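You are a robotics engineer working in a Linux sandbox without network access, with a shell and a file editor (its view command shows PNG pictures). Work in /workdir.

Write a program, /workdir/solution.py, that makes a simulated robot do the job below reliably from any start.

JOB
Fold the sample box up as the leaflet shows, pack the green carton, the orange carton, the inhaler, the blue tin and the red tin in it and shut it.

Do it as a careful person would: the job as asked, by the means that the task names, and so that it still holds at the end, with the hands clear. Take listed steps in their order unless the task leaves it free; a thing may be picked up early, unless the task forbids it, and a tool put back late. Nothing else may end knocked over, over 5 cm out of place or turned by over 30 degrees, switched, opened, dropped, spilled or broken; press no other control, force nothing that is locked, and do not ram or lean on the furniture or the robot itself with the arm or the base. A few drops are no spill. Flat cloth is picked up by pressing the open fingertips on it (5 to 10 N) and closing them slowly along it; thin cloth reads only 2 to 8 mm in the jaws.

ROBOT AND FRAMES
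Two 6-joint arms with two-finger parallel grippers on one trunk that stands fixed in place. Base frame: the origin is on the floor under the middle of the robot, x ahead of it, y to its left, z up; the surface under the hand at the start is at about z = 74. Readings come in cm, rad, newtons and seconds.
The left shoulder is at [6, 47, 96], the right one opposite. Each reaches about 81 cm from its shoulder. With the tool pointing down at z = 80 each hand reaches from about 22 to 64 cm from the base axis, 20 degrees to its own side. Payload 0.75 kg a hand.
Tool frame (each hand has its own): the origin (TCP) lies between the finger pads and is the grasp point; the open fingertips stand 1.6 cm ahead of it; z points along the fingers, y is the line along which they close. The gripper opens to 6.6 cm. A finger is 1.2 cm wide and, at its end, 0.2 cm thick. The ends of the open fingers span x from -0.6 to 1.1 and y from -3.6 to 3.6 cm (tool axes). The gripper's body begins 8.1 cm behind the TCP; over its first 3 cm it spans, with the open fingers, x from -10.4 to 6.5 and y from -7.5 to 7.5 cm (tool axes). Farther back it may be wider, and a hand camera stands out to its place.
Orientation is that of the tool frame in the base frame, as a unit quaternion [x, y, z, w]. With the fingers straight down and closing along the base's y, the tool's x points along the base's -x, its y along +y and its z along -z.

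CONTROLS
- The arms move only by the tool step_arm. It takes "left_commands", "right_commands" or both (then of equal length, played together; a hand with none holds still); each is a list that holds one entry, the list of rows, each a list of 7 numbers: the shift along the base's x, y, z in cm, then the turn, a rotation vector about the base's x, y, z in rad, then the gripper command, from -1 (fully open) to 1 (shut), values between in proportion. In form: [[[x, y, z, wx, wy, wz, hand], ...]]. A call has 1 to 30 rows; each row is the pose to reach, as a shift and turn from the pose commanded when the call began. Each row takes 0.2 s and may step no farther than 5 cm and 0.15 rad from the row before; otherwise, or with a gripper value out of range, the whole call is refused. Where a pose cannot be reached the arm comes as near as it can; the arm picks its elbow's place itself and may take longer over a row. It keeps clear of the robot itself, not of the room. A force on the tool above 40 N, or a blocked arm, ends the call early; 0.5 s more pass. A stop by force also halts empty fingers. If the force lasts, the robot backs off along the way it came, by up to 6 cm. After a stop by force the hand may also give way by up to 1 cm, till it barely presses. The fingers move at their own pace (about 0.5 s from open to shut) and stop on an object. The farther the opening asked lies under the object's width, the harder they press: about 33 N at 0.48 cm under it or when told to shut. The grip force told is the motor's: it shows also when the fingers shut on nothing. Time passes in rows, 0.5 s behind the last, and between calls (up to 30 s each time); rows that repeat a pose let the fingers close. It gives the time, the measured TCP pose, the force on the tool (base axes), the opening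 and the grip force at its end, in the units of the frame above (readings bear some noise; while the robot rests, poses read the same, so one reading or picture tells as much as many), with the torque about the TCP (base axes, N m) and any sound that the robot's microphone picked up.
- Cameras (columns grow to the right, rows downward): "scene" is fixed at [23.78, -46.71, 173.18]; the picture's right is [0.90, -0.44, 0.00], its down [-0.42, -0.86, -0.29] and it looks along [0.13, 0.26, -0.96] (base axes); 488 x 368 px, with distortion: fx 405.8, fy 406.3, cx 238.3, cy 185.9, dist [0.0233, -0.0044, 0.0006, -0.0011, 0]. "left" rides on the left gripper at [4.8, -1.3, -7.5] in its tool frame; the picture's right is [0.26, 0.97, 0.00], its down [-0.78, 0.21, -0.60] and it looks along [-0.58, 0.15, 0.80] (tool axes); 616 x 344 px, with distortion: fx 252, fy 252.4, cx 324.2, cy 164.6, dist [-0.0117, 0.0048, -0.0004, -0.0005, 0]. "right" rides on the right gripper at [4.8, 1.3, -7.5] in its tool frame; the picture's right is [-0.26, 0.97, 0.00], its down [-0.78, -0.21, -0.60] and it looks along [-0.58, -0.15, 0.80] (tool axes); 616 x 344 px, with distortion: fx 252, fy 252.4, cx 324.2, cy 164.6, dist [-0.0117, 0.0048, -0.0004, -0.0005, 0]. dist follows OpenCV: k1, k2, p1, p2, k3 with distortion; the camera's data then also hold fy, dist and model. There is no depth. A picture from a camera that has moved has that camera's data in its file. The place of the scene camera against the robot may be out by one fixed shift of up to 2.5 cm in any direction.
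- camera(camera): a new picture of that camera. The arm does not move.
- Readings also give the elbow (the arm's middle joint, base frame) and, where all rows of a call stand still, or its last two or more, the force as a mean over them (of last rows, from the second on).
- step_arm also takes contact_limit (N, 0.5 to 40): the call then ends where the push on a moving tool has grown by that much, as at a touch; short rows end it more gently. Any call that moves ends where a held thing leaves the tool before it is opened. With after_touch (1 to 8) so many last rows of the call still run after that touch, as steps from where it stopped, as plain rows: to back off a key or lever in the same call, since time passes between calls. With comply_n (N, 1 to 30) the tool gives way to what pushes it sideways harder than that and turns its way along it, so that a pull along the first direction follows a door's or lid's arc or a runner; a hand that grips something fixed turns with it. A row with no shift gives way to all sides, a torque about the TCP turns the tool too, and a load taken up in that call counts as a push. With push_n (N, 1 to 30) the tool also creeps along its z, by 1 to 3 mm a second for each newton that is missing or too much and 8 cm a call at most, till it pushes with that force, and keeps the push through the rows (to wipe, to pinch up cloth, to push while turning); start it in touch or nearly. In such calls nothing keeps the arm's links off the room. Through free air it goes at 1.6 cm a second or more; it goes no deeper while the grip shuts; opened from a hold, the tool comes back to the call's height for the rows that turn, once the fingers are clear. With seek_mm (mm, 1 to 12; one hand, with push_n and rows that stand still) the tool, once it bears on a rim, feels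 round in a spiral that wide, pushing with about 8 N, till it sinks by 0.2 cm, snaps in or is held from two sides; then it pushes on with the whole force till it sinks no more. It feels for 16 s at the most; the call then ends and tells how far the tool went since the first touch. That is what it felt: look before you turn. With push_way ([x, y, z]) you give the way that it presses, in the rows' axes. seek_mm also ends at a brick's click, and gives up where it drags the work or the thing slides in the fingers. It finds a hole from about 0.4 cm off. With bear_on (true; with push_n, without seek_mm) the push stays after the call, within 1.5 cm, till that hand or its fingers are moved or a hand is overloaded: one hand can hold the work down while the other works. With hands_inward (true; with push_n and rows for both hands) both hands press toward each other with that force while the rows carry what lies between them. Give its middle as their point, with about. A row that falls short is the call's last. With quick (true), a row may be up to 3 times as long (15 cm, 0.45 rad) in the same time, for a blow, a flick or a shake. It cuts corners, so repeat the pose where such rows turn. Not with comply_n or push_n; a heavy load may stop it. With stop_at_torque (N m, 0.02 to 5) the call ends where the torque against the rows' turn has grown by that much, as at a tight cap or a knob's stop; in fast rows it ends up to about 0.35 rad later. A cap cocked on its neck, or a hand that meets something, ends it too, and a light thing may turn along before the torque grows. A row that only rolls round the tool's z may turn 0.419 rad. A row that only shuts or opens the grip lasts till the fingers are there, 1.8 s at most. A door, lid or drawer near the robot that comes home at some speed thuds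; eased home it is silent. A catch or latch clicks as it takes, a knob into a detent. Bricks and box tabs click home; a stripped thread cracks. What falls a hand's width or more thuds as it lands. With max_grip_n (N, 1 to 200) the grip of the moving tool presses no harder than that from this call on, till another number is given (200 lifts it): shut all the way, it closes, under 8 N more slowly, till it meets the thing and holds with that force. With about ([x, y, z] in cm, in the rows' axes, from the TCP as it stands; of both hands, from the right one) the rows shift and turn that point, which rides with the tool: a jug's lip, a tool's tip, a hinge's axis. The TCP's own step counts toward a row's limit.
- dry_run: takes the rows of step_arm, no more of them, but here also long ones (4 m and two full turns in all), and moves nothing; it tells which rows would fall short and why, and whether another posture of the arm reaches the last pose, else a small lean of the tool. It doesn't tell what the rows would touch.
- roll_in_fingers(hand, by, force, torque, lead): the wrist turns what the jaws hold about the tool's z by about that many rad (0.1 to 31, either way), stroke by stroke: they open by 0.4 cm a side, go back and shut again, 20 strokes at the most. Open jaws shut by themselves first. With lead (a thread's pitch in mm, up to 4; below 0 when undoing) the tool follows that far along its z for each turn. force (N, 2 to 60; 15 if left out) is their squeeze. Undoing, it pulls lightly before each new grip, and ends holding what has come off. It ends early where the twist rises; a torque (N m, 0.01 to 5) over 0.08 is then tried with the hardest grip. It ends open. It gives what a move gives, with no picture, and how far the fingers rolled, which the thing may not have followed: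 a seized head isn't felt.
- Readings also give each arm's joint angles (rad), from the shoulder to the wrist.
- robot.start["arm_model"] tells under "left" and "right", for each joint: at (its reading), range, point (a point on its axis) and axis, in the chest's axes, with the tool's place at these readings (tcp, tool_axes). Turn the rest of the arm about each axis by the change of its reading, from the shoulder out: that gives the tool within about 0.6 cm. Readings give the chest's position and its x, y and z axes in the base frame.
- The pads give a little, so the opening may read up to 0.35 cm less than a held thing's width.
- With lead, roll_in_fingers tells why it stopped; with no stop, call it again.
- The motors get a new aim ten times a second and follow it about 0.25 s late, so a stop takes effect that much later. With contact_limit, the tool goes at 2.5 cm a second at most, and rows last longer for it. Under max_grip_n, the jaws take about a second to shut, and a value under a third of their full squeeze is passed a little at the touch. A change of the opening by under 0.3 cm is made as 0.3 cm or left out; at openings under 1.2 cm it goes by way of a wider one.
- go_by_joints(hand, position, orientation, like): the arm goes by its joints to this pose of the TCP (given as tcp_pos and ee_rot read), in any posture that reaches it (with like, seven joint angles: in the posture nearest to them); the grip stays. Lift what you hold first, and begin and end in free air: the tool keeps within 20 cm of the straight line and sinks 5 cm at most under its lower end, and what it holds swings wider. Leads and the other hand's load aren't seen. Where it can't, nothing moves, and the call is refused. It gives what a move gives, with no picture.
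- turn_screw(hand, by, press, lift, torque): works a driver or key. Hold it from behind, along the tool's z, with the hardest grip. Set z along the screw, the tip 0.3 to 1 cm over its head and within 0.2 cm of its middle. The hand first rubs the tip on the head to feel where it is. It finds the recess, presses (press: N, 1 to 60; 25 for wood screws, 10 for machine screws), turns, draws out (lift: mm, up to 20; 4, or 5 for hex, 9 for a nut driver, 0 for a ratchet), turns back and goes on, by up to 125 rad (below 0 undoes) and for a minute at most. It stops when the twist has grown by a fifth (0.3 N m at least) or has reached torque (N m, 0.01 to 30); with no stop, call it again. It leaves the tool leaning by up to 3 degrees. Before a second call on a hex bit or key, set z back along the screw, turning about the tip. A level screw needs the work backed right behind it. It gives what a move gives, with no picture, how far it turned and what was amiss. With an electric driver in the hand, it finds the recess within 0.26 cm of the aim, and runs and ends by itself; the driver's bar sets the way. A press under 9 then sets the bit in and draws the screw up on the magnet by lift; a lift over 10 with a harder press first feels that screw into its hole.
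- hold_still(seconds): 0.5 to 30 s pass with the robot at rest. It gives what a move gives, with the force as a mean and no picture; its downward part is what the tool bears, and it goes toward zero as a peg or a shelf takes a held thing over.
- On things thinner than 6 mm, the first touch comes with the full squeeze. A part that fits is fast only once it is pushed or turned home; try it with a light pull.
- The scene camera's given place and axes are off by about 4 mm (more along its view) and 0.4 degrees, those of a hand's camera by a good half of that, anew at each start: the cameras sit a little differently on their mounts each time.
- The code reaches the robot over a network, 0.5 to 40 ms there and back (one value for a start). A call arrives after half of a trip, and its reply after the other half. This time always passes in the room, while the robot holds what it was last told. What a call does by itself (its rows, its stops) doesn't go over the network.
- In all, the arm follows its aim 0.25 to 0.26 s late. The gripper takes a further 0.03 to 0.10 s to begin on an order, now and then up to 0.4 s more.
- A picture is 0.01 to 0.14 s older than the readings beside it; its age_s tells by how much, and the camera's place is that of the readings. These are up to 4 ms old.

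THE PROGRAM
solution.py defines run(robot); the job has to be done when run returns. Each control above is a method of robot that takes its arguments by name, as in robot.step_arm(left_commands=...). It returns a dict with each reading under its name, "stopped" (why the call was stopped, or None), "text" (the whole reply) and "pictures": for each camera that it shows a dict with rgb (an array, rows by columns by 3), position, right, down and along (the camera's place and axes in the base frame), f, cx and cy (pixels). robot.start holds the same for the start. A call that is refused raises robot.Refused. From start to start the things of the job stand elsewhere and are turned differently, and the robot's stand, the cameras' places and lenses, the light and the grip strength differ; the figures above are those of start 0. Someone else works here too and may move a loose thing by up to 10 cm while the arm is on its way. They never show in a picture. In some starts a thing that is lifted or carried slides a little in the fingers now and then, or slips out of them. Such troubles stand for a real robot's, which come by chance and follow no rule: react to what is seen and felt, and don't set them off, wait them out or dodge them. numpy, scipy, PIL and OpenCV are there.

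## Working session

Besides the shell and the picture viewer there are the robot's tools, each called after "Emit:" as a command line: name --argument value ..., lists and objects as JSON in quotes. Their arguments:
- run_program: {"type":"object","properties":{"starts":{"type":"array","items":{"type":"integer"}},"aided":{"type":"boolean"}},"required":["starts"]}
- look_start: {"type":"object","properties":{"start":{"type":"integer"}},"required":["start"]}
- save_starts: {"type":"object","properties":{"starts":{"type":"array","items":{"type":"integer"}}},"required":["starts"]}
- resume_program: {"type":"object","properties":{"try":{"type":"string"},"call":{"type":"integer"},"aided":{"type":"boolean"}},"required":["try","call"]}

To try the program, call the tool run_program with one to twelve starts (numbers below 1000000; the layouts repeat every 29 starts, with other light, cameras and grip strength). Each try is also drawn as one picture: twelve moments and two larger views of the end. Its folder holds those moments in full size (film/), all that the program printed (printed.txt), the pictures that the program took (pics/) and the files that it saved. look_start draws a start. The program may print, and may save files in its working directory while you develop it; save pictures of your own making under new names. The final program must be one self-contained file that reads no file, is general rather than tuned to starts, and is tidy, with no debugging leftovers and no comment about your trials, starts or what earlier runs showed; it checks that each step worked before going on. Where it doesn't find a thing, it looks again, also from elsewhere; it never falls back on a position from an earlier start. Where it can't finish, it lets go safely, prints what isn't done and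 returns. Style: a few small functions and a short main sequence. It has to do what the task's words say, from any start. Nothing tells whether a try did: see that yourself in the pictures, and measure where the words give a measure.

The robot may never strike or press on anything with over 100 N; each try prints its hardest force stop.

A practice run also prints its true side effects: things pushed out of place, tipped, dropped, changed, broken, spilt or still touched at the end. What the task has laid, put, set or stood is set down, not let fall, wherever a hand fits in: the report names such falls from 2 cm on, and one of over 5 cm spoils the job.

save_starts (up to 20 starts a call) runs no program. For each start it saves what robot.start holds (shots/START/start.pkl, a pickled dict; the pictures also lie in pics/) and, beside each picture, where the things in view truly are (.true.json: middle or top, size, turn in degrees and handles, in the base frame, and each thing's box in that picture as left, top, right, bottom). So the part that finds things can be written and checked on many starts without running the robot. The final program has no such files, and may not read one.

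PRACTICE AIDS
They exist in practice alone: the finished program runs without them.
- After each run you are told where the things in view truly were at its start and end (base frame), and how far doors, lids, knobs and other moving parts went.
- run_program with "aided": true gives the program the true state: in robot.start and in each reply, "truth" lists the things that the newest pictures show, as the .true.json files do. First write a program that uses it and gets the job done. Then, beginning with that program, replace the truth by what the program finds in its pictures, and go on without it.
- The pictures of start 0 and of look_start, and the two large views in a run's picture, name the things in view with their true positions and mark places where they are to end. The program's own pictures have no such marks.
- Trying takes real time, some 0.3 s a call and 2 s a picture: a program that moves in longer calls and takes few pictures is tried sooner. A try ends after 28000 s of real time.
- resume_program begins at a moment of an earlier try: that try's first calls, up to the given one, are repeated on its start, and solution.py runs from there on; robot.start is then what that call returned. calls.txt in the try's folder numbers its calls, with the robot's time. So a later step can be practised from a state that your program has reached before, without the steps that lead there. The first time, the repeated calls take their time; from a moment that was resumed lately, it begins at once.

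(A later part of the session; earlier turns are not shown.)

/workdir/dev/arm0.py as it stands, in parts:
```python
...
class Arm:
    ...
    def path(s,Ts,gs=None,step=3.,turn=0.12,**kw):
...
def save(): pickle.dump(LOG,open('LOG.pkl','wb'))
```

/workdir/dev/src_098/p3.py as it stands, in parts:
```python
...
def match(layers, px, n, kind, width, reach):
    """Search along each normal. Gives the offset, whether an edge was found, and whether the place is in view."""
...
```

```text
truly, at the start (base frame, cm): sample box middle [39.3, -24.9, 74.1], turned 171.0 degrees; green carton middle [55.2, 4.1, 75.8], turned 158.0 degrees; sample box inside top [39.3, -25.1, 74.3], turned 171.0 degrees; orange carton middle [57.6, 10.2, 75.8], turned 158.0 degrees; inhaler middle [59.7, 16.7, 75.8], turned 158.0 degrees; blue tin middle [66.1, 21.5, 75.8], turned 158.0 degrees; red tin middle [59.3, 24.2, 75.8], turned 158.0 degrees; sample box right front ear middle [29.5, -13.4, 74.1], turned to -0.0 degrees (shut 90.0, open 0.0); sample box wall top middle [41.3, -12.6, 74.1], turned to -0.0 degrees (shut 90.0, open 0.0); sample box inner wall middle [41.8, -9.9, 74.1], turned to -0.0 degrees (shut 90.0, open 0.0); sample box front wall middle [40.9, -15.4, 74.1], turned to -0.0 degrees (shut 90.0, open 0.0); sample box right side middle [27.9, -23.0, 74.1], turned to 0.0 degrees (shut 90.0, open 0.0); sample box left front ear middle [52.4, -17.2, 74.1], turned to -0.0 degrees (shut 90.0, open 0.0); sample box right back ear middle [26.3, -32.4, 74.1], turned to 0.0 degrees (shut 90.0, open 0.0); sample box left side middle [50.8, -26.8, 74.1], turned to 0.0 degrees (shut 90.0, open 0.0); sample box back wall middle [37.7, -34.4, 74.1], turned to -0.0 degrees (shut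 90.0, open 0.0)
truly, at the end (base frame, cm): sample box middle [31.5, -9.6, 74.1], turned -170.0 degrees; sample box right lid wing middle [23.0, -11.5, 77.3], turned to 91.9 degrees (shut 90.0, open 0.0); sample box lid middle [31.6, -10.3, 79.1], turned to 92.0 degrees (shut 90.0, open 0.0); sample box right side middle [22.4, -11.2, 76.6], turned to 89.2 degrees (shut 90.0, open 0.0); sample box wall top middle [30.3, -2.9, 79.1], turned to 82.6 degrees (shut 90.0, open 0.0); sample box lid flap middle [30.4, -3.7, 77.2], turned to 87.5 degrees (shut 90.0, open 0.0); sample box inner wall middle [30.4, -3.2, 76.7], turned to 96.5 degrees (shut 90.0, open 0.0); sample box back wall middle [32.7, -16.8, 76.6], turned to 87.4 degrees (shut 90.0, open 0.0); sample box front wall middle [30.2, -2.5, 76.6], turned to 89.5 degrees (shut 90.0, open 0.0); sample box left side middle [40.5, -8.0, 76.6], turned to 89.2 degrees (shut 90.0, open 0.0); sample board middle [59.2, 14.1, 74.4], turned 158.0 degrees
truly, parts that move: sample box right front ear turns from 90 (shut) to 0 (open) degrees: -0 at the start, -9.2 to 146.9 on the way, 89.6 at the end; sample box wall top turns from 90 (shut) to 0 (open) degrees: -0 at the start, -0 to 144.9 on the way, 82.6 at the end; sample box inner wall turns from 90 (shut) to 0 (open) degrees: -0 at the start, -1.2 to 108.6 on the way, 96.5 at the end; sample box front wall turns from 90 (shut) to 0 (open) degrees: -0 at the start, -6.8 to 102.7 on the way, 89.5 at the end; sample box right side turns from 90 (shut) to 0 (open) degrees: 0 at the start, 0 to 139 on the way, 89.2 at the end; sample box left front ear turns from 90 (shut) to 0 (open) degrees: -0 at the start, -18.3 to 146.8 on the way, 89.6 at the end; sample box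 right back ear turns from 90 (shut) to 0 (open) degrees: 0 at the start, -9.2 to 154.1 on the way, 89.4 at the end; sample box left side turns from 90 (shut) to 0 (open) degrees: 0 at the start, 0 to 142.9 on the way, 89.2 at the end

start 228: the program ran to its end; ended at 1374 s after 908 calls; force stops 2, the hardest at 44 N; side effects: none; picture: runs/098_start228/film.png
truly, at the start (base frame, cm): sample box middle [38.7, -10.5, 74.1], turned -158.0 degrees; green carton middle [65.2, 16.2, 75.8], turned -91.0 degrees; sample box inside top [38.8, -10.7, 74.3], turned -158.0 degrees; orange carton middle [58.6, 16.4, 75.8], turned -91.0 degrees; inhaler middle [51.8, 16.1, 75.8], turned -91.0 degrees; blue tin middle [45.1, 20.3, 75.8], turned -91.0 degrees; red tin middle [44.9, 12.9, 75.8], turned -91.0 degrees; sample box front wall middle [35.2, -1.6, 74.1], turned to -0.0 degrees (shut 90.0, open 0.0); sample box wall top middle [34.1, 1.0, 74.1], turned to -0.0 degrees (shut 90.0, open 0.0); sample box inner wall middle [33.1, 3.5, 74.1], turned to 0.0 degrees (shut 90.0, open 0.0); sample box right front ear middle [24.3, -5.8, 74.1], turned to -0.0 degrees (shut 90.0, open 0.0); sample box right side middle [28.0, -14.9, 74.1], turned to 0.0 degrees (shut 90.0, open 0.0); sample box left front ear middle [45.9, 2.8, 74.1], turned to -0.0 degrees (shut 90.0, open 0.0); sample box left side middle [49.5, -6.2, 74.1], turned to 0.0 degrees (shut 90.0, open 0.0); sample box back wall middle [42.3, -19.5, 74.1], turned to -0.0 degrees (shut 90.0, open 0.0); sample box right back ear middle [31.6, -23.7, 74.1], turned to 0.0 degrees (shut 90.0, open 0.0)
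truly, at the end (base frame, cm): sample box middle [30.8, -9.1, 74.1], turned -175.0 degrees; sample box inside top [30.8, -9.3, 74.3], turned -175.0 degrees; sample box right lid wing middle [22.4, -10.3, 77.0], turned to 96.4 degrees (shut 90.0, open 0.0); sample box lid middle [30.9, -9.9, 78.9], turned to 93.9 degrees (shut 90.0, open 0.0); sample box right side middle [21.7, -10.0, 76.6], turned to 89.5 degrees (shut 90.0, open 0.0); sample box wall top middle [30.2, -2.3, 79.1], turned to 84.6 degrees (shut 90.0, open 0.0); sample box right back ear middle [25.0, -16.5, 76.6], turned to 89.4 degrees (shut 90.0, open 0.0); sample box lid flap middle [30.3, -3.1, 76.7], turned to 85.9 degrees (shut 90.0, open 0.0); sample box inner wall middle [30.2, -2.7, 76.7], turned to 94.5 degrees (shut 90.0, open 0.0); sample box back wall middle [31.4, -16.4, 76.6], turned to 87.5 degrees (shut 90.0, open 0.0); sample box front wall middle [30.2, -2.0, 76.6], turned to 89.4 degrees (shut 90.0, open 0.0); sample box left side middle [39.9, -8.3, 76.6], turned to 89.5 degrees (shut 90.0, open 0.0); sample board middle [54.6, 16.4, 74.4], turned -91.0 degrees
truly, parts that move: sample box front wall turns from 90 (shut) to 0 (open) degrees: -0 at the start, -4.3 to 93.8 on the way, 89.4 at the end; sample box wall top turns from 90 (shut) to 0 (open) degrees: -0 at the start, -0 to 145.2 on the way, 84.6 at the end; sample box inner wall turns from 90 (shut) to 0 (open) degrees: 0 at the start, -0.7 to 108.6 on the way, 94.5 at the end; sample box right front ear turns from 90 (shut) to 0 (open) degrees: -0 at the start, -8.8 to 127.8 on the way, 89.6 at the end; sample box right side turns from 90 (shut) to 0 (open) degrees: 0 at the start, 0 to 138.3 on the way, 89.5 at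 the end; sample box left front ear turns from 90 (shut) to 0 (open) degrees: -0 at the start, -14 to 121.3 on the way, 89.6 at the end; sample box left side turns from 90 (shut) to 0 (open) degrees: 0 at the start, 0 to 140.9 on the way, 89.5 at the end; sample box back wall turns from 90 (shut) to 0 (open) degrees: -0 at the start, -3.1 to 90.5 on the way, 87.5 at the end

start 229: the program ran to its end; ended at 1314 s after 892 calls; force stops 1, the hardest at 40 N; side effects: none; picture: runs/098_start229/film.png
truly, at the start (base frame, cm): sample box middle [43.6, -22.3, 74.1], turned -169.0 degrees; green carton middle [48.7, 21.5, 75.8], turned -7.0 degrees; sample box inside top [43.7, -22.4, 74.3], turned -169.0 degrees; orange carton middle [47.9, 15.0, 75.8], turned -7.0 degrees; inhaler middle [47.5, 8.2, 75.8], turned -7.0 degrees; blue tin middle [42.5, 2.0, 75.8], turned -7.0 degrees; red tin middle [49.8, 1.0, 75.8], turned -7.0 degrees; sample box front wall middle [41.9, -12.8, 74.1], turned to -0.0 degrees (shut 90.0, open 0.0); sample box right side middle [32.2, -24.4, 74.1], turned to 0.0 degrees (shut 90.0, open 0.0); sample box wall top middle [41.3, -10.1, 74.1], turned to -0.0 degrees (shut 90.0, open 0.0); sample box right front ear middle [30.4, -14.8, 74.1], turned to -0.0 degrees (shut 90.0, open 0.0); sample box inner wall middle [40.8, -7.4, 74.1], turned to 0.0 degrees (shut 90.0, open 0.0); sample box back wall middle [45.4, -31.7, 74.1], turned to -0.0 degrees (shut 90.0, open 0.0); sample box left side middle [55.1, -20.1, 74.1], turned to 0.0 degrees (shut 90.0, open 0.0); sample box right back ear middle [34.0, -33.8, 74.1], turned to 0.0 degrees (shut 90.0, open 0.0); sample box left front ear middle [53.2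, -10.5, 74.1], turned to -0.0 degrees (shut 90.0, open 0.0)
truly, at the end (base frame, cm): sample box middle [30.5, -10.5, 74.1], turned 175.0 degrees; sample box right lid wing middle [22.0, -10.2, 77.1], turned to 96.5 degrees (shut 90.0, open 0.0); sample box right side middle [21.4, -9.7, 76.6], turned to 89.4 degrees (shut 90.0, open 0.0); sample box lid middle [30.4, -11.2, 79.0], turned to 93.2 degrees (shut 90.0, open 0.0); sample box wall top middle [31.1, -3.7, 79.1], turned to 84.4 degrees (shut 90.0, open 0.0); sample box right back ear middle [23.5, -16.8, 76.6], turned to 89.4 degrees (shut 90.0, open 0.0); sample box lid flap middle [31.0, -4.5, 76.9], turned to 86.5 degrees (shut 90.0, open 0.0); sample box inner wall middle [31.1, -4.1, 76.7], turned to 94.7 degrees (shut 90.0, open 0.0); sample box front wall middle [31.1, -3.4, 76.6], turned to 89.4 degrees (shut 90.0, open 0.0); sample box back wall middle [29.8, -17.8, 76.6], turned to 87.5 degrees (shut 90.0, open 0.0); sample box left side middle [39.6, -11.3, 76.6], turned to 89.4 degrees (shut 90.0, open 0.0); sample board middle [47.4, 10.8, 74.4], turned -7.0 degrees
truly, parts that move: sample box front wall turns from 90 (shut) to 0 (open) degrees: -0 at the start, -1.1 to 90.2 on the way, 89.4 at the end; sample box right side turns from 90 (shut) to 0 (open) degrees: 0 at the start, 0 to 136.7 on the way, 89.4 at the end; sample box wall top turns from 90 (shut) to 0 (open) degrees: -0 at the start, -0 to 142.8 on the way, 84.4 at the end; sample box right front ear turns from 90 (shut) to 0 (open) degrees: -0 at the start, -4.6 to 127.9 on the way, 89.6 at the end; sample box inner wall turns from 90 (shut) to 0 (open) degrees: 0 at the start, -0.9 to 109.1 on the way, 94.7 at the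 end; sample box back wall turns from 90 (shut) to 0 (open) degrees: -0 at the start, -3.3 to 90.5 on the way, 87.5 at the end; sample box left side turns from 90 (shut) to 0 (open) degrees: 0 at the start, 0 to 142.7 on the way, 89.4 at the end; sample box right back ear turns from 90 (shut) to 0 (open) degrees: 0 at the start, -4.6 to 161 on the way, 89.4 at the end

start 230: the program ran to its end; ended at 1271 s after 901 calls; force stops 3, the hardest at 46 N; side effects: none; picture: runs/098_start230/film.png
truly, at the start (base frame, cm): sample box middle [35.2, -19.9, 74.1], turned 170.0 degrees; green carton middle [35.3, 15.4, 75.8], turned 71.0 degrees; sample box inside top [35.2, -20.0, 74.3], turned 170.0 degrees; orange carton middle [41.5, 13.2, 75.8], turned 71.0 degrees; inhaler middle [48.1, 11.4, 75.8], turned 71.0 degrees; blue tin middle [53.2, 5.2, 75.8], turned 71.0 degrees; red tin middle [55.6, 12.2, 75.8], turned 71.0 degrees; sample board middle [45.5, 11.8, 74.4], turned 71.0 degrees; sample box right front ear middle [25.6, -8.2, 74.1], turned to -0.0 degrees (shut 90.0, open 0.0); sample box wall top middle [37.5, -7.6, 74.1], turned to -0.0 degrees (shut 90.0, open 0.0); sample box front wall middle [37.0, -10.4, 74.1], turned to -0.0 degrees (shut 90.0, open 0.0); sample box inner wall middle [37.9, -5.0, 74.1], turned to 0.0 degrees (shut 90.0, open 0.0); sample box right side middle [23.8, -17.8, 74.1], turned to 0.0 degrees (shut 90.0, open 0.0); sample box right back ear middle [22.1, -27.2, 74.1], turned to 0.0 degrees (shut 90.0, open 0.0); sample box left front ear middle [48.4, -12.3, 74.1], turned to -0.0 degrees (shut 90.0, open 0.0); sample box back wall middle [33.5, -29.3, 74.1], turned to -0.0 degrees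 (shut 90.0, open 0.0)
truly, at the end (base frame, cm): sample box middle [30.3, -9.6, 74.1], turned -171.0 degrees; sample box right lid wing middle [21.9, -11.3, 77.7], turned to 94.4 degrees (shut 90.0, open 0.0); sample box lid middle [30.4, -10.3, 79.5], turned to 89.1 degrees (shut 90.0, open 0.0); sample box right side middle [21.2, -11.1, 76.6], turned to 88.8 degrees (shut 90.0, open 0.0); sample box right back ear middle [25.0, -17.4, 76.7], turned to 89.4 degrees (shut 90.0, open 0.0); sample box wall top middle [29.1, -2.8, 79.1], turned to 83.3 degrees (shut 90.0, open 0.0); sample box lid flap middle [29.3, -3.7, 77.9], turned to 89.8 degrees (shut 90.0, open 0.0); sample box back wall middle [31.5, -16.8, 76.6], turned to 87.1 degrees (shut 90.0, open 0.0); sample box inner wall middle [29.2, -3.2, 76.7], turned to 95.8 degrees (shut 90.0, open 0.0); sample box front wall middle [29.1, -2.5, 76.6], turned to 89.4 degrees (shut 90.0, open 0.0); sample box left lid wing middle [38.9, -8.5, 77.7], turned to 90.1 degrees (shut 90.0, open 0.0); sample box left side middle [39.3, -8.1, 76.6], turned to 89.1 degrees (shut 90.0, open 0.0); sample board middle [45.5, 11.8, 74.4], turned 71.0 degrees
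truly, parts that move: sample box right front ear turns from 90 (shut) to 0 (open) degrees: -0 at the start, -10.7 to 126.8 on the way, 89.6 at the end; sample box wall top turns from 90 (shut) to 0 (open) degrees: -0 at the start, -0 to 140.5 on the way, 83.3 at the end; sample box front wall turns from 90 (shut) to 0 (open) degrees: -0 at the start, -1.1 to 95.3 on the way, 89.4 at the end; sample box inner wall turns from 90 (shut) to 0 (open) degrees: 0 at the start, -1 to 108.5 on the way, 95.8 at the end; sample box right side turns from 90 (shut) to 0 (open) degrees: 0 at the start, 0 to 139.7 on the way, 88.8 at the end; sample box right back ear turns from 90 (shut) to 0 (open) degrees: 0 at the start, -10.7 to 158.6 on the way, 89.4 at the end; sample box left front ear turns from 90 (shut) to 0 (open) degrees: -0 at the start, -36.2 to 121.6 on the way, 89.6 at the end; sample box back wall turns from 90 (shut) to 0 (open) degrees: -0 at the start, -1.6 to 90.5 on the way, 87.1 at the end

start 231: the program ran to its end; ended at 1282 s after 862 calls; force stops 0; side effects: none; picture: runs/098_start231/film.png
truly, at the start (base frame, cm): sample box middle [29.8, -12.0, 74.1], turned -155.0 degrees; green carton middle [36.1, 17.7, 75.8], turned 138.0 degrees; sample box inside top [29.9, -12.2, 74.3], turned -155.0 degrees; orange carton middle [40.5, 22.7, 75.8], turned 138.0 degrees; inhaler middle [44.7, 28.0, 75.8], turned 138.0 degrees; blue tin middle [52.3, 30.3, 75.8], turned 138.0 degrees; red tin middle [46.8, 35.3, 75.8], turned 138.0 degrees; sample box wall top middle [24.6, -0.7, 74.1], turned to -0.0 degrees (shut 90.0, open 0.0); sample box front wall middle [25.8, -3.3, 74.1], turned to -0.0 degrees (shut 90.0, open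 0.0); sample box inner wall middle [23.5, 1.7, 74.1], turned to 0.0 degrees (shut 90.0, open 0.0); sample box left front ear middle [36.3, 1.7, 74.1], turned to -0.0 degrees (shut 90.0, open 0.0); sample box left side middle [40.4, -7.2, 74.1], turned to 0.0 degrees (shut 90.0, open 0.0); sample board middle [43.3, 25.8, 74.4], turned 138.0 degrees; sample box right side middle [19.2, -16.9, 74.1], turned to 0.0 degrees (shut 90.0, open 0.0); sample box back wall middle [33.8, -20.8, 74.1], turned to -0.0 degrees (shut 90.0, open 0.0); sample box left back ear middle [44.3, -15.9, 74.1], turned to 0.0 degrees (shut 90.0, open 0.0)
truly, at the end (base frame, cm): sample box middle [29.7, -11.1, 74.1], turned 175.0 degrees; sample box right lid wing middle [21.1, -10.8, 77.1], turned to 93.3 degrees (shut 90.0, open 0.0); sample box lid middle [29.6, -11.8, 79.0], turned to 93.2 degrees (shut 90.0, open 0.0); sample box right side middle [20.6, -10.3, 76.6], turned to 89.3 degrees (shut 90.0, open 0.0); sample box wall top middle [30.3, -4.3, 79.1], turned to 85.4 degrees (shut 90.0, open 0.0); sample box right back ear middle [22.7, -17.3, 76.6], turned to 89.4 degrees (shut 90.0, open 0.0); sample box lid flap middle [30.2, -5.1, 76.9], turned to 86.5 degrees (shut 90.0, open 0.0); sample box inner wall middle [30.3, -4.7, 76.7], turned to 93.8 degrees (shut 90.0, open 0.0); sample box back wall middle [29.0, -18.3, 76.6], turned to 87.4 degrees (shut 90.0, open 0.0); sample box front wall middle [30.3, -3.9, 76.6], turned to 89.4 degrees (shut 90.0, open 0.0); sample box left side middle [38.8, -11.9, 76.6], turned to 89.3 degrees (shut 90.0, open 0.0); sample board middle [43.3, 25.8, 74.4], turned 138.0 degrees
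truly, parts that move: sample box wall top turns from 90 (shut) to 0 (open) degrees: -0 at the start, -0 to 147.1 on the way, 85.4 at the end; sample box front wall turns from 90 (shut) to 0 (open) degrees: -0 at the start, -5.9 to 99.7 on the way, 89.4 at the end; sample box inner wall turns from 90 (shut) to 0 (open) degrees: 0 at the start, -1.1 to 108.5 on the way, 93.8 at the end; sample box left front ear turns from 90 (shut) to 0 (open) degrees: -0 at the start, -24.3 to 138.6 on the way, 89.6 at the end; sample box left side turns from 90 (shut) to 0 (open) degrees: 0 at the start, 0 to 145.2 on the way, 89.3 at the end; sample box right side turns from 90 (shut) to 0 (open) degrees: 0 at the start, 0 to 141.9 on the way, 89.3 at the end; sample box back wall turns from 90 (shut) to 0 (open) degrees: -0 at the start, -1.5 to 90.5 on the way, 87.4 at the end; sample box left back ear turns from 90 (shut) to 0 (open) degrees: 0 at the start, -24.3 to 153 on the way, 89.4 at the end

start 232: the program ran to its end; ended at 1323 s after 901 calls; force stops 0; side effects: none; picture: runs/098_start232/film.png
truly, at the start (base frame, cm): sample box middle [42.4, -26.6, 74.1], turned -174.0 degrees; green carton middle [42.2, 1.0, 75.8], turned -164.0 degrees; sample box inside top [42.4, -26.8, 74.3], turned -174.0 degrees; orange carton middle [40.4, 7.4, 75.8], turned -164.0 degrees; inhaler middle [38.0, 13.8, 75.8], turned -164.0 degrees; blue tin middle [40.1, 21.5, 75.8], turned -164.0 degrees; red tin middle [33.0, 19.4, 75.8], turned -164.0 degrees; sample board middle [39.2, 11.4, 74.4], turned -164.0 degrees; sample box front wall middle [41.4, -17.1, 74.1], turned to -0.0 degrees (shut 90.0, open 0.0); sample box wall top middle [41.1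, -14.3, 74.1], turned to -0.0 degrees (shut 90.0, open 0.0); sample box right front ear middle [29.8, -18.2, 74.1], turned to -0.0 degrees (shut 90.0, open 0.0); sample box inner wall middle [40.8, -11.6, 74.1], turned to 0.0 degrees (shut 90.0, open 0.0); sample box right side middle [30.8, -27.9, 74.1], turned to 0.0 degrees (shut 90.0, open 0.0); sample box left front ear middle [52.9, -15.7, 74.1], turned to -0.0 degrees (shut 90.0, open 0.0); sample box left side middle [53.9, -25.4, 74.1], turned to 0.0 degrees (shut 90.0, open 0.0); sample box back wall middle [43.4, -36.2, 74.1], turned to -0.0 degrees (shut 90.0, open 0.0)
truly, at the end (base frame, cm): sample box middle [29.3, -10.9, 74.1], turned 174.0 degrees; sample box right lid wing middle [20.8, -10.4, 77.1], turned to 94.5 degrees (shut 90.0, open 0.0); sample box lid middle [29.2, -11.6, 79.0], turned to 93.2 degrees (shut 90.0, open 0.0); sample box right side middle [20.2, -9.9, 76.6], turned to 89.5 degrees (shut 90.0, open 0.0); sample box wall top middle [30.1, -4.1, 79.1], turned to 85.8 degrees (shut 90.0, open 0.0); sample box right back ear middle [22.2, -17.0, 76.6], turned to 89.4 degrees (shut 90.0, open 0.0); sample box lid flap middle [30.0, -4.9, 76.9], turned to 86.5 degrees (shut 90.0, open 0.0); sample box inner wall middle [30.0, -4.5, 76.7], turned to 93.4 degrees (shut 90.0, open 0.0); sample box back wall middle [28.5, -18.1, 76.6], turned to 87.5 degrees (shut 90.0, open 0.0); sample box front wall middle [30.1, -3.7, 76.6], turned to 89.4 degrees (shut 90.0, open 0.0); sample box left side middle [38.4, -11.9, 76.6], turned to 89.6 degrees (shut 90.0, open 0.0); sample board middle [39.3, 11.5, 74.4], turned -164.0 degrees
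truly, parts that move: sample box front wall turns from 90 (shut) to 0 (open) degrees: -0 at the start, -6.9 to 94.9 on the way, 89.4 at the end; sample box wall top turns from 90 (shut) to 0 (open) degrees: -0 at the start, -0 to 141 on the way, 85.8 at the end; sample box right front ear turns from 90 (shut) to 0 (open) degrees: -0 at the start, -10.8 to 120.6 on the way, 89.6 at the end; sample box inner wall turns from 90 (shut) to 0 (open) degrees: 0 at the start, -0.6 to 106.8 on the way, 93.4 at the end; sample box right side turns from 90 (shut) to 0 (open) degrees: 0 at the start, 0 to 139.7 on the way, 89.5 at the end; sample box left front ear turns from 90 (shut) to 0 (open) degrees: -0 at the start, -22.6 to 115 on the way, 89.6 at the end; sample box left side turns from 90 (shut) to 0 (open) degrees: 0 at the start, 0 to 146.2 on the way, 89.6 at the end; sample box back wall turns from 90 (shut) to 0 (open) degrees: -0 at the start, -1.4 to 90.5 on the way, 87.5 at the end

start 240: the program ran to its end; ended at 1355 s after 904 calls; force stops 2, the hardest at 40 N; side effects: none; picture: runs/098_start240/film.png
truly, at the start (base frame, cm): sample box middle [32.9, -15.7, 74.1], turned 162.0 degrees; green carton middle [49.6, 5.9, 75.8], turned -151.0 degrees; sample box inside top [32.9, -15.9, 74.3], turned 162.0 degrees; orange carton middle [46.4, 11.7, 75.8], turned -151.0 degrees; inhaler middle [42.7, 17.4, 75.8], turned -151.0 degrees; blue tin middle [42.9, 25.3, 75.8], turned -151.0 degrees; red tin middle [36.5, 21.7, 75.8], turned -151.0 degrees; sample board middle [44.3, 15.3, 74.4], turned -151.0 degrees; sample box right front ear middle [25.0, -2.8, 74.1], turned to -0.0 degrees (shut 90.0, open 0.0); sample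 box right side middle [21.9, -12.0, 74.1], turned to 0.0 degrees (shut 90.0, open 0.0); sample box front wall middle [36.0, -6.6, 74.1], turned to -0.0 degrees (shut 90.0, open 0.0); sample box wall top middle [36.9, -4.0, 74.1], turned to 0.0 degrees (shut 90.0, open 0.0); sample box inner wall middle [37.8, -1.4, 74.1], turned to 0.0 degrees (shut 90.0, open 0.0); sample box right back ear middle [18.9, -21.1, 74.1], turned to 0.0 degrees (shut 90.0, open 0.0); sample box back wall middle [29.9, -24.9, 74.1], turned to -0.0 degrees (shut 90.0, open 0.0); sample box left front ear middle [47.0, -10.2, 74.1], turned to -0.0 degrees (shut 90.0, open 0.0)
truly, at the end (base frame, cm): sample box middle [30.2, -9.9, 74.1], turned -171.0 degrees; sample box right lid wing middle [21.8, -11.6, 77.5], turned to 94.3 degrees (shut 90.0, open 0.0); sample box lid middle [30.3, -10.6, 79.3], turned to 90.3 degrees (shut 90.0, open 0.0); sample box right side middle [21.1, -11.3, 76.6], turned to 88.9 degrees (shut 90.0, open 0.0); sample box right back ear middle [24.9, -17.6, 76.6], turned to 89.4 degrees (shut 90.0, open 0.0); sample box wall top middle [29.1, -3.1, 79.1], turned to 83.3 degrees (shut 90.0, open 0.0); sample box lid flap middle [29.2, -3.9, 77.6], turned to 88.9 degrees (shut 90.0, open 0.0); sample box back wall middle [31.3, -17.0, 76.6], turned to 87.3 degrees (shut 90.0, open 0.0); sample box inner wall middle [29.1, -3.5, 76.7], turned to 95.8 degrees (shut 90.0, open 0.0); sample box front wall middle [29.0, -2.8, 76.6], turned to 89.4 degrees (shut 90.0, open 0.0); sample box left side middle [39.2, -8.4, 76.6], turned to 88.9 degrees (shut 90.0, open 0.0); sample board middle [44.3, 15.3, 74.4], turned -151.0 degrees; sample box leaflet middle [61.5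, -27.3, 87.3], turned -82.0 degrees
truly, parts that move: sample box right front ear turns from 90 (shut) to 0 (open) degrees: -0 at the start, -8.1 to 144.6 on the way, 89.6 at the end; sample box right side turns from 90 (shut) to 0 (open) degrees: 0 at the start, 0 to 138.5 on the way, 88.9 at the end; sample box front wall turns from 90 (shut) to 0 (open) degrees: -0 at the start, -6.2 to 102.5 on the way, 89.4 at the end; sample box wall top turns from 90 (shut) to 0 (open) degrees: 0 at the start, 0 to 141.7 on the way, 83.3 at the end; sample box inner wall turns from 90 (shut) to 0 (open) degrees: 0 at the start, -1.4 to 106.9 on the way, 95.8 at the end; sample box right back ear turns from 90 (shut) to 0 (open) degrees: 0 at the start, -8.1 to 156.4 on the way, 89.4 at the end; sample box back wall turns from 90 (shut) to 0 (open) degrees: -0 at the start, -1.6 to 90.5 on the way, 87.3 at the end; sample box left front ear turns from 90 (shut) to 0 (open) degrees: -0 at the start, -7.2 to 144.6 on the way, 89.6 at the end

start 241: the program ran to its end; ended at 1447 s after 967 calls; force stops 1, the hardest at 48 N; side effects: none; picture: runs/098_start241/film.png
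truly, at the start (base frame, cm): sample box middle [29.8, -22.2, 74.1], turned 166.0 degrees; green carton middle [43.6, 4.2, 75.8], turned -169.0 degrees; sample box inside top [29.8, -22.3, 74.3], turned 166.0 degrees; orange carton middle [42.3, 10.7, 75.8], turned -169.0 degrees; inhaler middle [40.6, 17.3, 75.8], turned -169.0 degrees; blue tin middle [43.4, 24.8, 75.8], turned -169.0 degrees; red tin middle [36.1, 23.4, 75.8], turned -169.0 degrees; sample board middle [41.5, 14.8, 74.4], turned -169.0 degrees; sample box right front ear middle [21.0, -9.8, 74.1], turned to -0.0 degrees (shut 90.0, open 0.0); sample box front wall middle [32.2, -12.8, 74.1], turned to -0.0 degrees (shut 90.0, open 0.0); sample box wall top middle [32.9, -10.1, 74.1], turned to -0.0 degrees (shut 90.0, open 0.0); sample box inner wall middle [33.6, -7.5, 74.1], turned to -0.0 degrees (shut 90.0, open 0.0); sample box right side middle [18.6, -19.3, 74.1], turned to 0.0 degrees (shut 90.0, open 0.0); sample box left front ear middle [43.5, -15.6, 74.1], turned to -0.0 degrees (shut 90.0, open 0.0); sample box right back ear middle [16.2, -28.5, 74.1], turned to 0.0 degrees (shut 90.0, open 0.0); sample box left side middle [41.1, -25.0, 74.1], turned to 0.0 degrees (shut 90.0, open 0.0)
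truly, at the end (base frame, cm): sample box right lid wing middle [21.2, -8.9, 77.0], turned to 92.8 degrees (shut 90.0, open 0.0); sample box right side middle [20.7, -8.4, 76.6], turned to 89.4 degrees (shut 90.0, open 0.0); sample box lid middle [29.8, -10.0, 78.9], turned to 93.8 degrees (shut 90.0, open 0.0); sample box wall top middle [30.5, -2.5, 79.1], turned to 89.7 degrees (shut 90.0, open 0.0); sample box lid flap middle [30.4, -3.3, 76.7], turned to 85.9 degrees (shut 90.0, open 0.0); sample box inner wall middle [30.5, -2.9, 76.6], turned to 89.5 degrees (shut 90.0, open 0.0); sample box back wall middle [29.1, -16.5, 76.6], turned to 87.5 degrees (shut 90.0, open 0.0); sample box front wall middle [30.6, -2.1, 76.6], turned to 89.4 degrees (shut 90.0, open 0.0); sample box left side middle [39.0, -10.2, 76.6], turned to 89.4 degrees (shut 90.0, open 0.0); sample board middle [41.6, 14.8, 74.4], turned -169.0 degrees
truly, parts that move: sample box right front ear turns from 90 (shut) to 0 (open) degrees: -0 at the start, -3.9 to 141.4 on the way, 89.6 at the end; sample box front wall turns from 90 (shut) to 0 (open) degrees: -0 at the start, -6.1 to 100.4 on the way, 89.4 at the end; sample box wall top turns from 90 (shut) to 0 (open) degrees: -0 at the start, -0.1 to 145.1 on the way, 89.7 at the end; sample box inner wall turns from 90 (shut) to 0 (open) degrees: -0 at the start, -2.7 to 108.2 on the way, 89.5 at the end; sample box right side turns from 90 (shut) to 0 (open) degrees: 0 at the start, 0 to 136.5 on the way, 89.4 at the end; sample box left front ear turns from 90 (shut) to 0 (open) degrees: -0 at the start, -4 to 135.9 on the way, 89.6 at the end; sample box right back ear turns from 90 (shut) to 0 (open) degrees: 0 at the start, -3.9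 to 156.2 on the way, 89.4 at the end; sample box left side turns from 90 (shut) to 0 (open) degrees: 0 at the start, 0 to 133.8 on the way, 89.4 at the end

start 242: the program ran to its end; ended at 1261 s after 847 calls; force stops 1, the hardest at 40 N; side effects: none; picture: runs/098_start242/film.png
truly, at the start (base frame, cm): sample box middle [36.2, -8.1, 74.1], turned -165.0 degrees; green carton middle [54.3, 15.2, 75.8], turned -129.0 degrees; sample box inside top [36.3, -8.2, 74.3], turned -165.0 degrees; orange carton middle [49.2, 19.4, 75.8], turned -129.0 degrees; inhaler middle [43.7, 23.4, 75.8], turned -129.0 degrees; blue tin middle [41.1, 30.9, 75.8], turned -129.0 degrees; red tin middle [36.4, 25.2, 75.8], turned -129.0 degrees; sample board middle [46.0, 22.1, 74.4], turned -129.0 degrees; sample box front wall middle [33.8, 1.3, 74.1], turned to -0.0 degrees (shut 90.0, open 0.0); sample box right front ear middle [22.5, -1.6, 74.1], turned to -0.0 degrees (shut 90.0, open 0.0); sample box wall top middle [33.1, 4.0, 74.1], turned to -0.0 degrees (shut 90.0, open 0.0); sample box inner wall middle [32.4, 6.6, 74.1], turned to 0.0 degrees (shut 90.0, open 0.0); sample box right side middle [25.0, -11.0, 74.1], turned to 0.0 degrees (shut 90.0, open 0.0); sample box left front ear middle [45.0, 4.3, 74.1], turned to -0.0 degrees (shut 90.0, open 0.0); sample box right back ear middle [27.4, -20.2, 74.1], turned to 0.0 degrees (shut 90.0, open 0.0); sample box back wall middle [38.7, -17.4, 74.1], turned to -0.0 degrees (shut 90.0, open 0.0)
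truly, at the end (base frame, cm): sample box middle [29.8, -10.5, 74.1], turned 174.0 degrees; sample box right lid wing middle [21.3, -10.1, 77.2], turned to 95.4 degrees (shut 90.0, open 0.0); sample box lid middle [29.8, -11.2, 79.0], turned to 92.8 degrees (shut 90.0, open 0.0); sample box right side middle [20.7, -9.6, 76.6], turned to 89.2 degrees (shut 90.0, open 0.0); sample box right back ear middle [22.7, -16.7, 76.6], turned to 89.4 degrees (shut 90.0, open 0.0); sample box wall top middle [30.6, -3.7, 79.1], turned to 84.5 degrees (shut 90.0, open 0.0); sample box lid flap middle [30.5, -4.5, 77.0], turned to 86.9 degrees (shut 90.0, open 0.0); sample box inner wall middle [30.5, -4.1, 76.7], turned to 94.6 degrees (shut 90.0, open 0.0); sample box back wall middle [29.1, -17.7, 76.6], turned to 87.4 degrees (shut 90.0, open 0.0); sample box front wall middle [30.6, -3.4, 76.6], turned to 89.4 degrees (shut 90.0, open 0.0); sample box left side middle [39.0, -11.5, 76.6], turned to 89.2 degrees (shut 90.0, open 0.0); sample board middle [46.0, 22.1, 74.4], turned -129.0 degrees
truly, parts that move: sample box front wall turns from 90 (shut) to 0 (open) degrees: -0 at the start, -6.1 to 94 on the way, 89.4 at the end; sample box right front ear turns from 90 (shut) to 0 (open) degrees: -0 at the start, -28.5 to 128.2 on the way, 89.6 at the end; sample box wall top turns from 90 (shut) to 0 (open) degrees: -0 at the start, -0 to 143.3 on the way, 84.5 at the end; sample box inner wall turns from 90 (shut) to 0 (open) degrees: 0 at the start, -1 to 108.1 on the way, 94.6 at the end; sample box right side turns from 90 (shut) to 0 (open) degrees: 0 at the start, 0 to 147.5 on the way, 89.2 at the end; sample box left front ear turns from 90 (shut) to 0 (open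) degrees: -0 at the start, -24.6 to 117.7 on the way, 89.6 at the end; sample box right back ear turns from 90 (shut) to 0 (open) degrees: 0 at the start, -28.4 to 158.3 on the way, 89.4 at the end; sample box back wall turns from 90 (shut) to 0 (open) degrees: -0 at the start, -1.3 to 90.5 on the way, 87.4 at the end
```

```bash
cd /workdir && python - <<'E'
import sys,glob,os,re
from PIL import Image, ImageDraw
runs=sorted(glob.glob('/workdir/runs/098_start*'))
W=Image.new('RGB',(4*480,6*270))
for i,r in enumerate(runs):
    ks=sorted((int(re.match(r'\d+',os.path.basename(p))[0]),p) for p in glob.glob(r+'/pics/*.png'))
    gaps=[j for j in range(len(ks)-1) if ks[j+1][0]-ks[j][0]>30]
    j=gaps[-1]; left=[p for k,p in ks[:j+1] if 'left' in p][-1]
    for c,p in enumerate((left,ks[-1][1])):
        im=Image.open(p).resize((480,270)); ImageDraw.Draw(im).text((5,5),r.split('/')[-1]+' pics after %d'%(len(ks)-j-1),fill='yellow'); W.paste(im,((i%2*2+c)*480,i//2*270))
W.save('/tmp/v.png')
E
cat runs/098_*/printed.txt; tail -330 runs/098_start224/calls.txt | awk '{printf "%s:%d%s ", $1,$2,($4=="camera"?"C":"")}' | sed -E 's/[0-9]+:[0-9]+C [0-9]+:[0-9]+C ([0-9]+:[0-9]+)C/LOOK(\1)\n/g'; ls runs/098_start224/pics | grep png | sort -n | tail -60 | tr '\n' ' '
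```

```text
Stopped, as the back wall does not stand. Not done: raise the lid, pack the samples, shut the lid
714:1043 715:1045 716:1050 717:1051 718:1054 719:1055 720:1057 LOOK(723:1057)
 724:1059 725:1060 726:1061 727:1062 728:1064 729:1065 730:1067 731:1071 732:1072 733:1074 734:1075 735:1077 LOOK(738:1077)
 739:1080 740:1081 741:1082 742:1084 743:1085 744:1086 745:1087 746:1088 747:1089 748:1092 749:1095 750:1097 751:1098 752:1100 LOOK(755:1100)
 756:1102 757:1104 758:1104 759:1106 760:1107 761:1108 762:1113 763:1114 764:1116 765:1117 766:1119 LOOK(769:1119)
 770:1121 771:1128 772:1130 773:1131 774:1132 775:1134 LOOK(778:1134)
 779:1137 780:1143 781:1145 LOOK(784:1145)
 785:1148 786:1149 787:1150 788:1151 789:1152 790:1154 791:1160 792:1161 793:1163 794:1164 795:1166 LOOK(798:1166)
 799:1168 800:1169 801:1170 802:1171 803:1173 804:1174 805:1175 806:1180 807:1180 808:1183 809:1184 810:1186 LOOK(813:1186)
 814:1191 815:1192 816:1192 817:1193 818:1195 819:1199 820:1200 821:1202 822:1203 LOOK(825:1203)
 826:1206 827:1210 828:1212 LOOK(831:1212)
 832:1216 833:1217 834:1218 835:1219 836:1220 837:1224 838:1226 839:1227 840:1228 LOOK(843:1229)
 844:1231 845:1234 846:1236 LOOK(849:1236)
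 850:1240 851:1246 852:1248 853:1250 854:1252 855:1253 LOOK(858:1253)
 859:1258 860:1262 861:1263 862:1264 863:1265 864:1267 865:1268 866:1270 867:1274 868:1276 869:1278 870:1282 871:1284 872:1285 873:1291 874:1292 875:1293 876:1295 877:1299 878:1301 879:1302 LOOK(882:1302)
 883:1308 884:1310 885:1312 LOOK(888:1312)
 889:1317 890:1319 891:1321 LOOK(894:1321)
 895:1326 896:1327 897:1329 LOOK(900:1329)
 901:1334 902:1340 903:1342 904:1344 905:1345 906:1351 LOOK(909:1351)
 910:1355 911:1358 912:1359 913:1361 914:1362 915:1363 916:1366 917:1369 918:1371 919:1373 920:1377 921:1378 922:1380 923:1383 924:1384 925:1385 926:1386 927:1389 928:1391 929:1393 LOOK(932:1393)
 933:1398 934:1400 935:1402 LOOK(938:1402)
 939:1407 940:1409 941:1411 LOOK(944:1411)
 945:1415 946:1416 947:1418 LOOK(950:1418)
 951:1423 952:1429 953:1431 954:1432 955:1434 956:1440 957:1441 LOOK(960:1441)
 961:1449 962:1452 963:1453 964:1454 965:1455 966:1456 967:1458 968:1460 969:1463 970:1465 971:1467 972:1472 973:1473 974:1475 975:1481 976:1483 977:1483 978:1485 979:1488 980:1490 981:1492 LOOK(984:1492)
 985:1499 986:1503 987:1504 988:1505 989:1506 990:1508 991:1510 992:1513 993:1516 994:1518 995:1522 996:1523 997:1525 998:1532 999:1533 1000:1534 1001:1535 1002:1538 1003:1540 1004:1542 LOOK(1007:1542)
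 1008:1547 1009:1551 1010:1553 1011:1554 1012:1555 1013:1557 LOOK(1016:1557)
 1017:1564 1018:1567 1019:1568 1020:1569 1021:1570 1022:1572 1023:1572 1024:1574 1025:1575 1026:1577 1027:1580 1028:1583 1029:1585 1030:1589 1031:1590 1032:1592 1033:1599 1034:1599 1035:1601 1036:1602 1037:1603 1038:1606 1039:1608 1040:1610 LOOK(1043:1610)
 851_scene.png 852_left.png 853_right.png 863_scene.png 864_left.png 865_right.png 869_scene.png 870_left.png 871_right.png 881_scene.png 882_left.png 883_right.png 887_scene.png 888_left.png 889_right.png 896_scene.png 897_left.png 898_right.png 920_scene.png 921_left.png 922_right.png 926_scene.png 927_left.png 928_right.png 932_scene.png 933_left.png 934_right.png 938_scene.png 939_left.png 940_right.png 947_scene.png 948_left.png 949_right.png 970_scene.png 971_left.png 972_right.png 976_scene.png 977_left.png 978_right.png 982_scene.png 983_left.png 984_right.png 988_scene.png 989_left.png 990_right.png 998_scene.png 999_left.png 1000_right.png 1022_scene.png 1023_left.png 1024_right.png 1045_scene.png 1046_left.png 1047_right.png 1054_scene.png 1055_left.png 1056_right.png 1081_scene.png 1082_left.png 1083_right.png 
```

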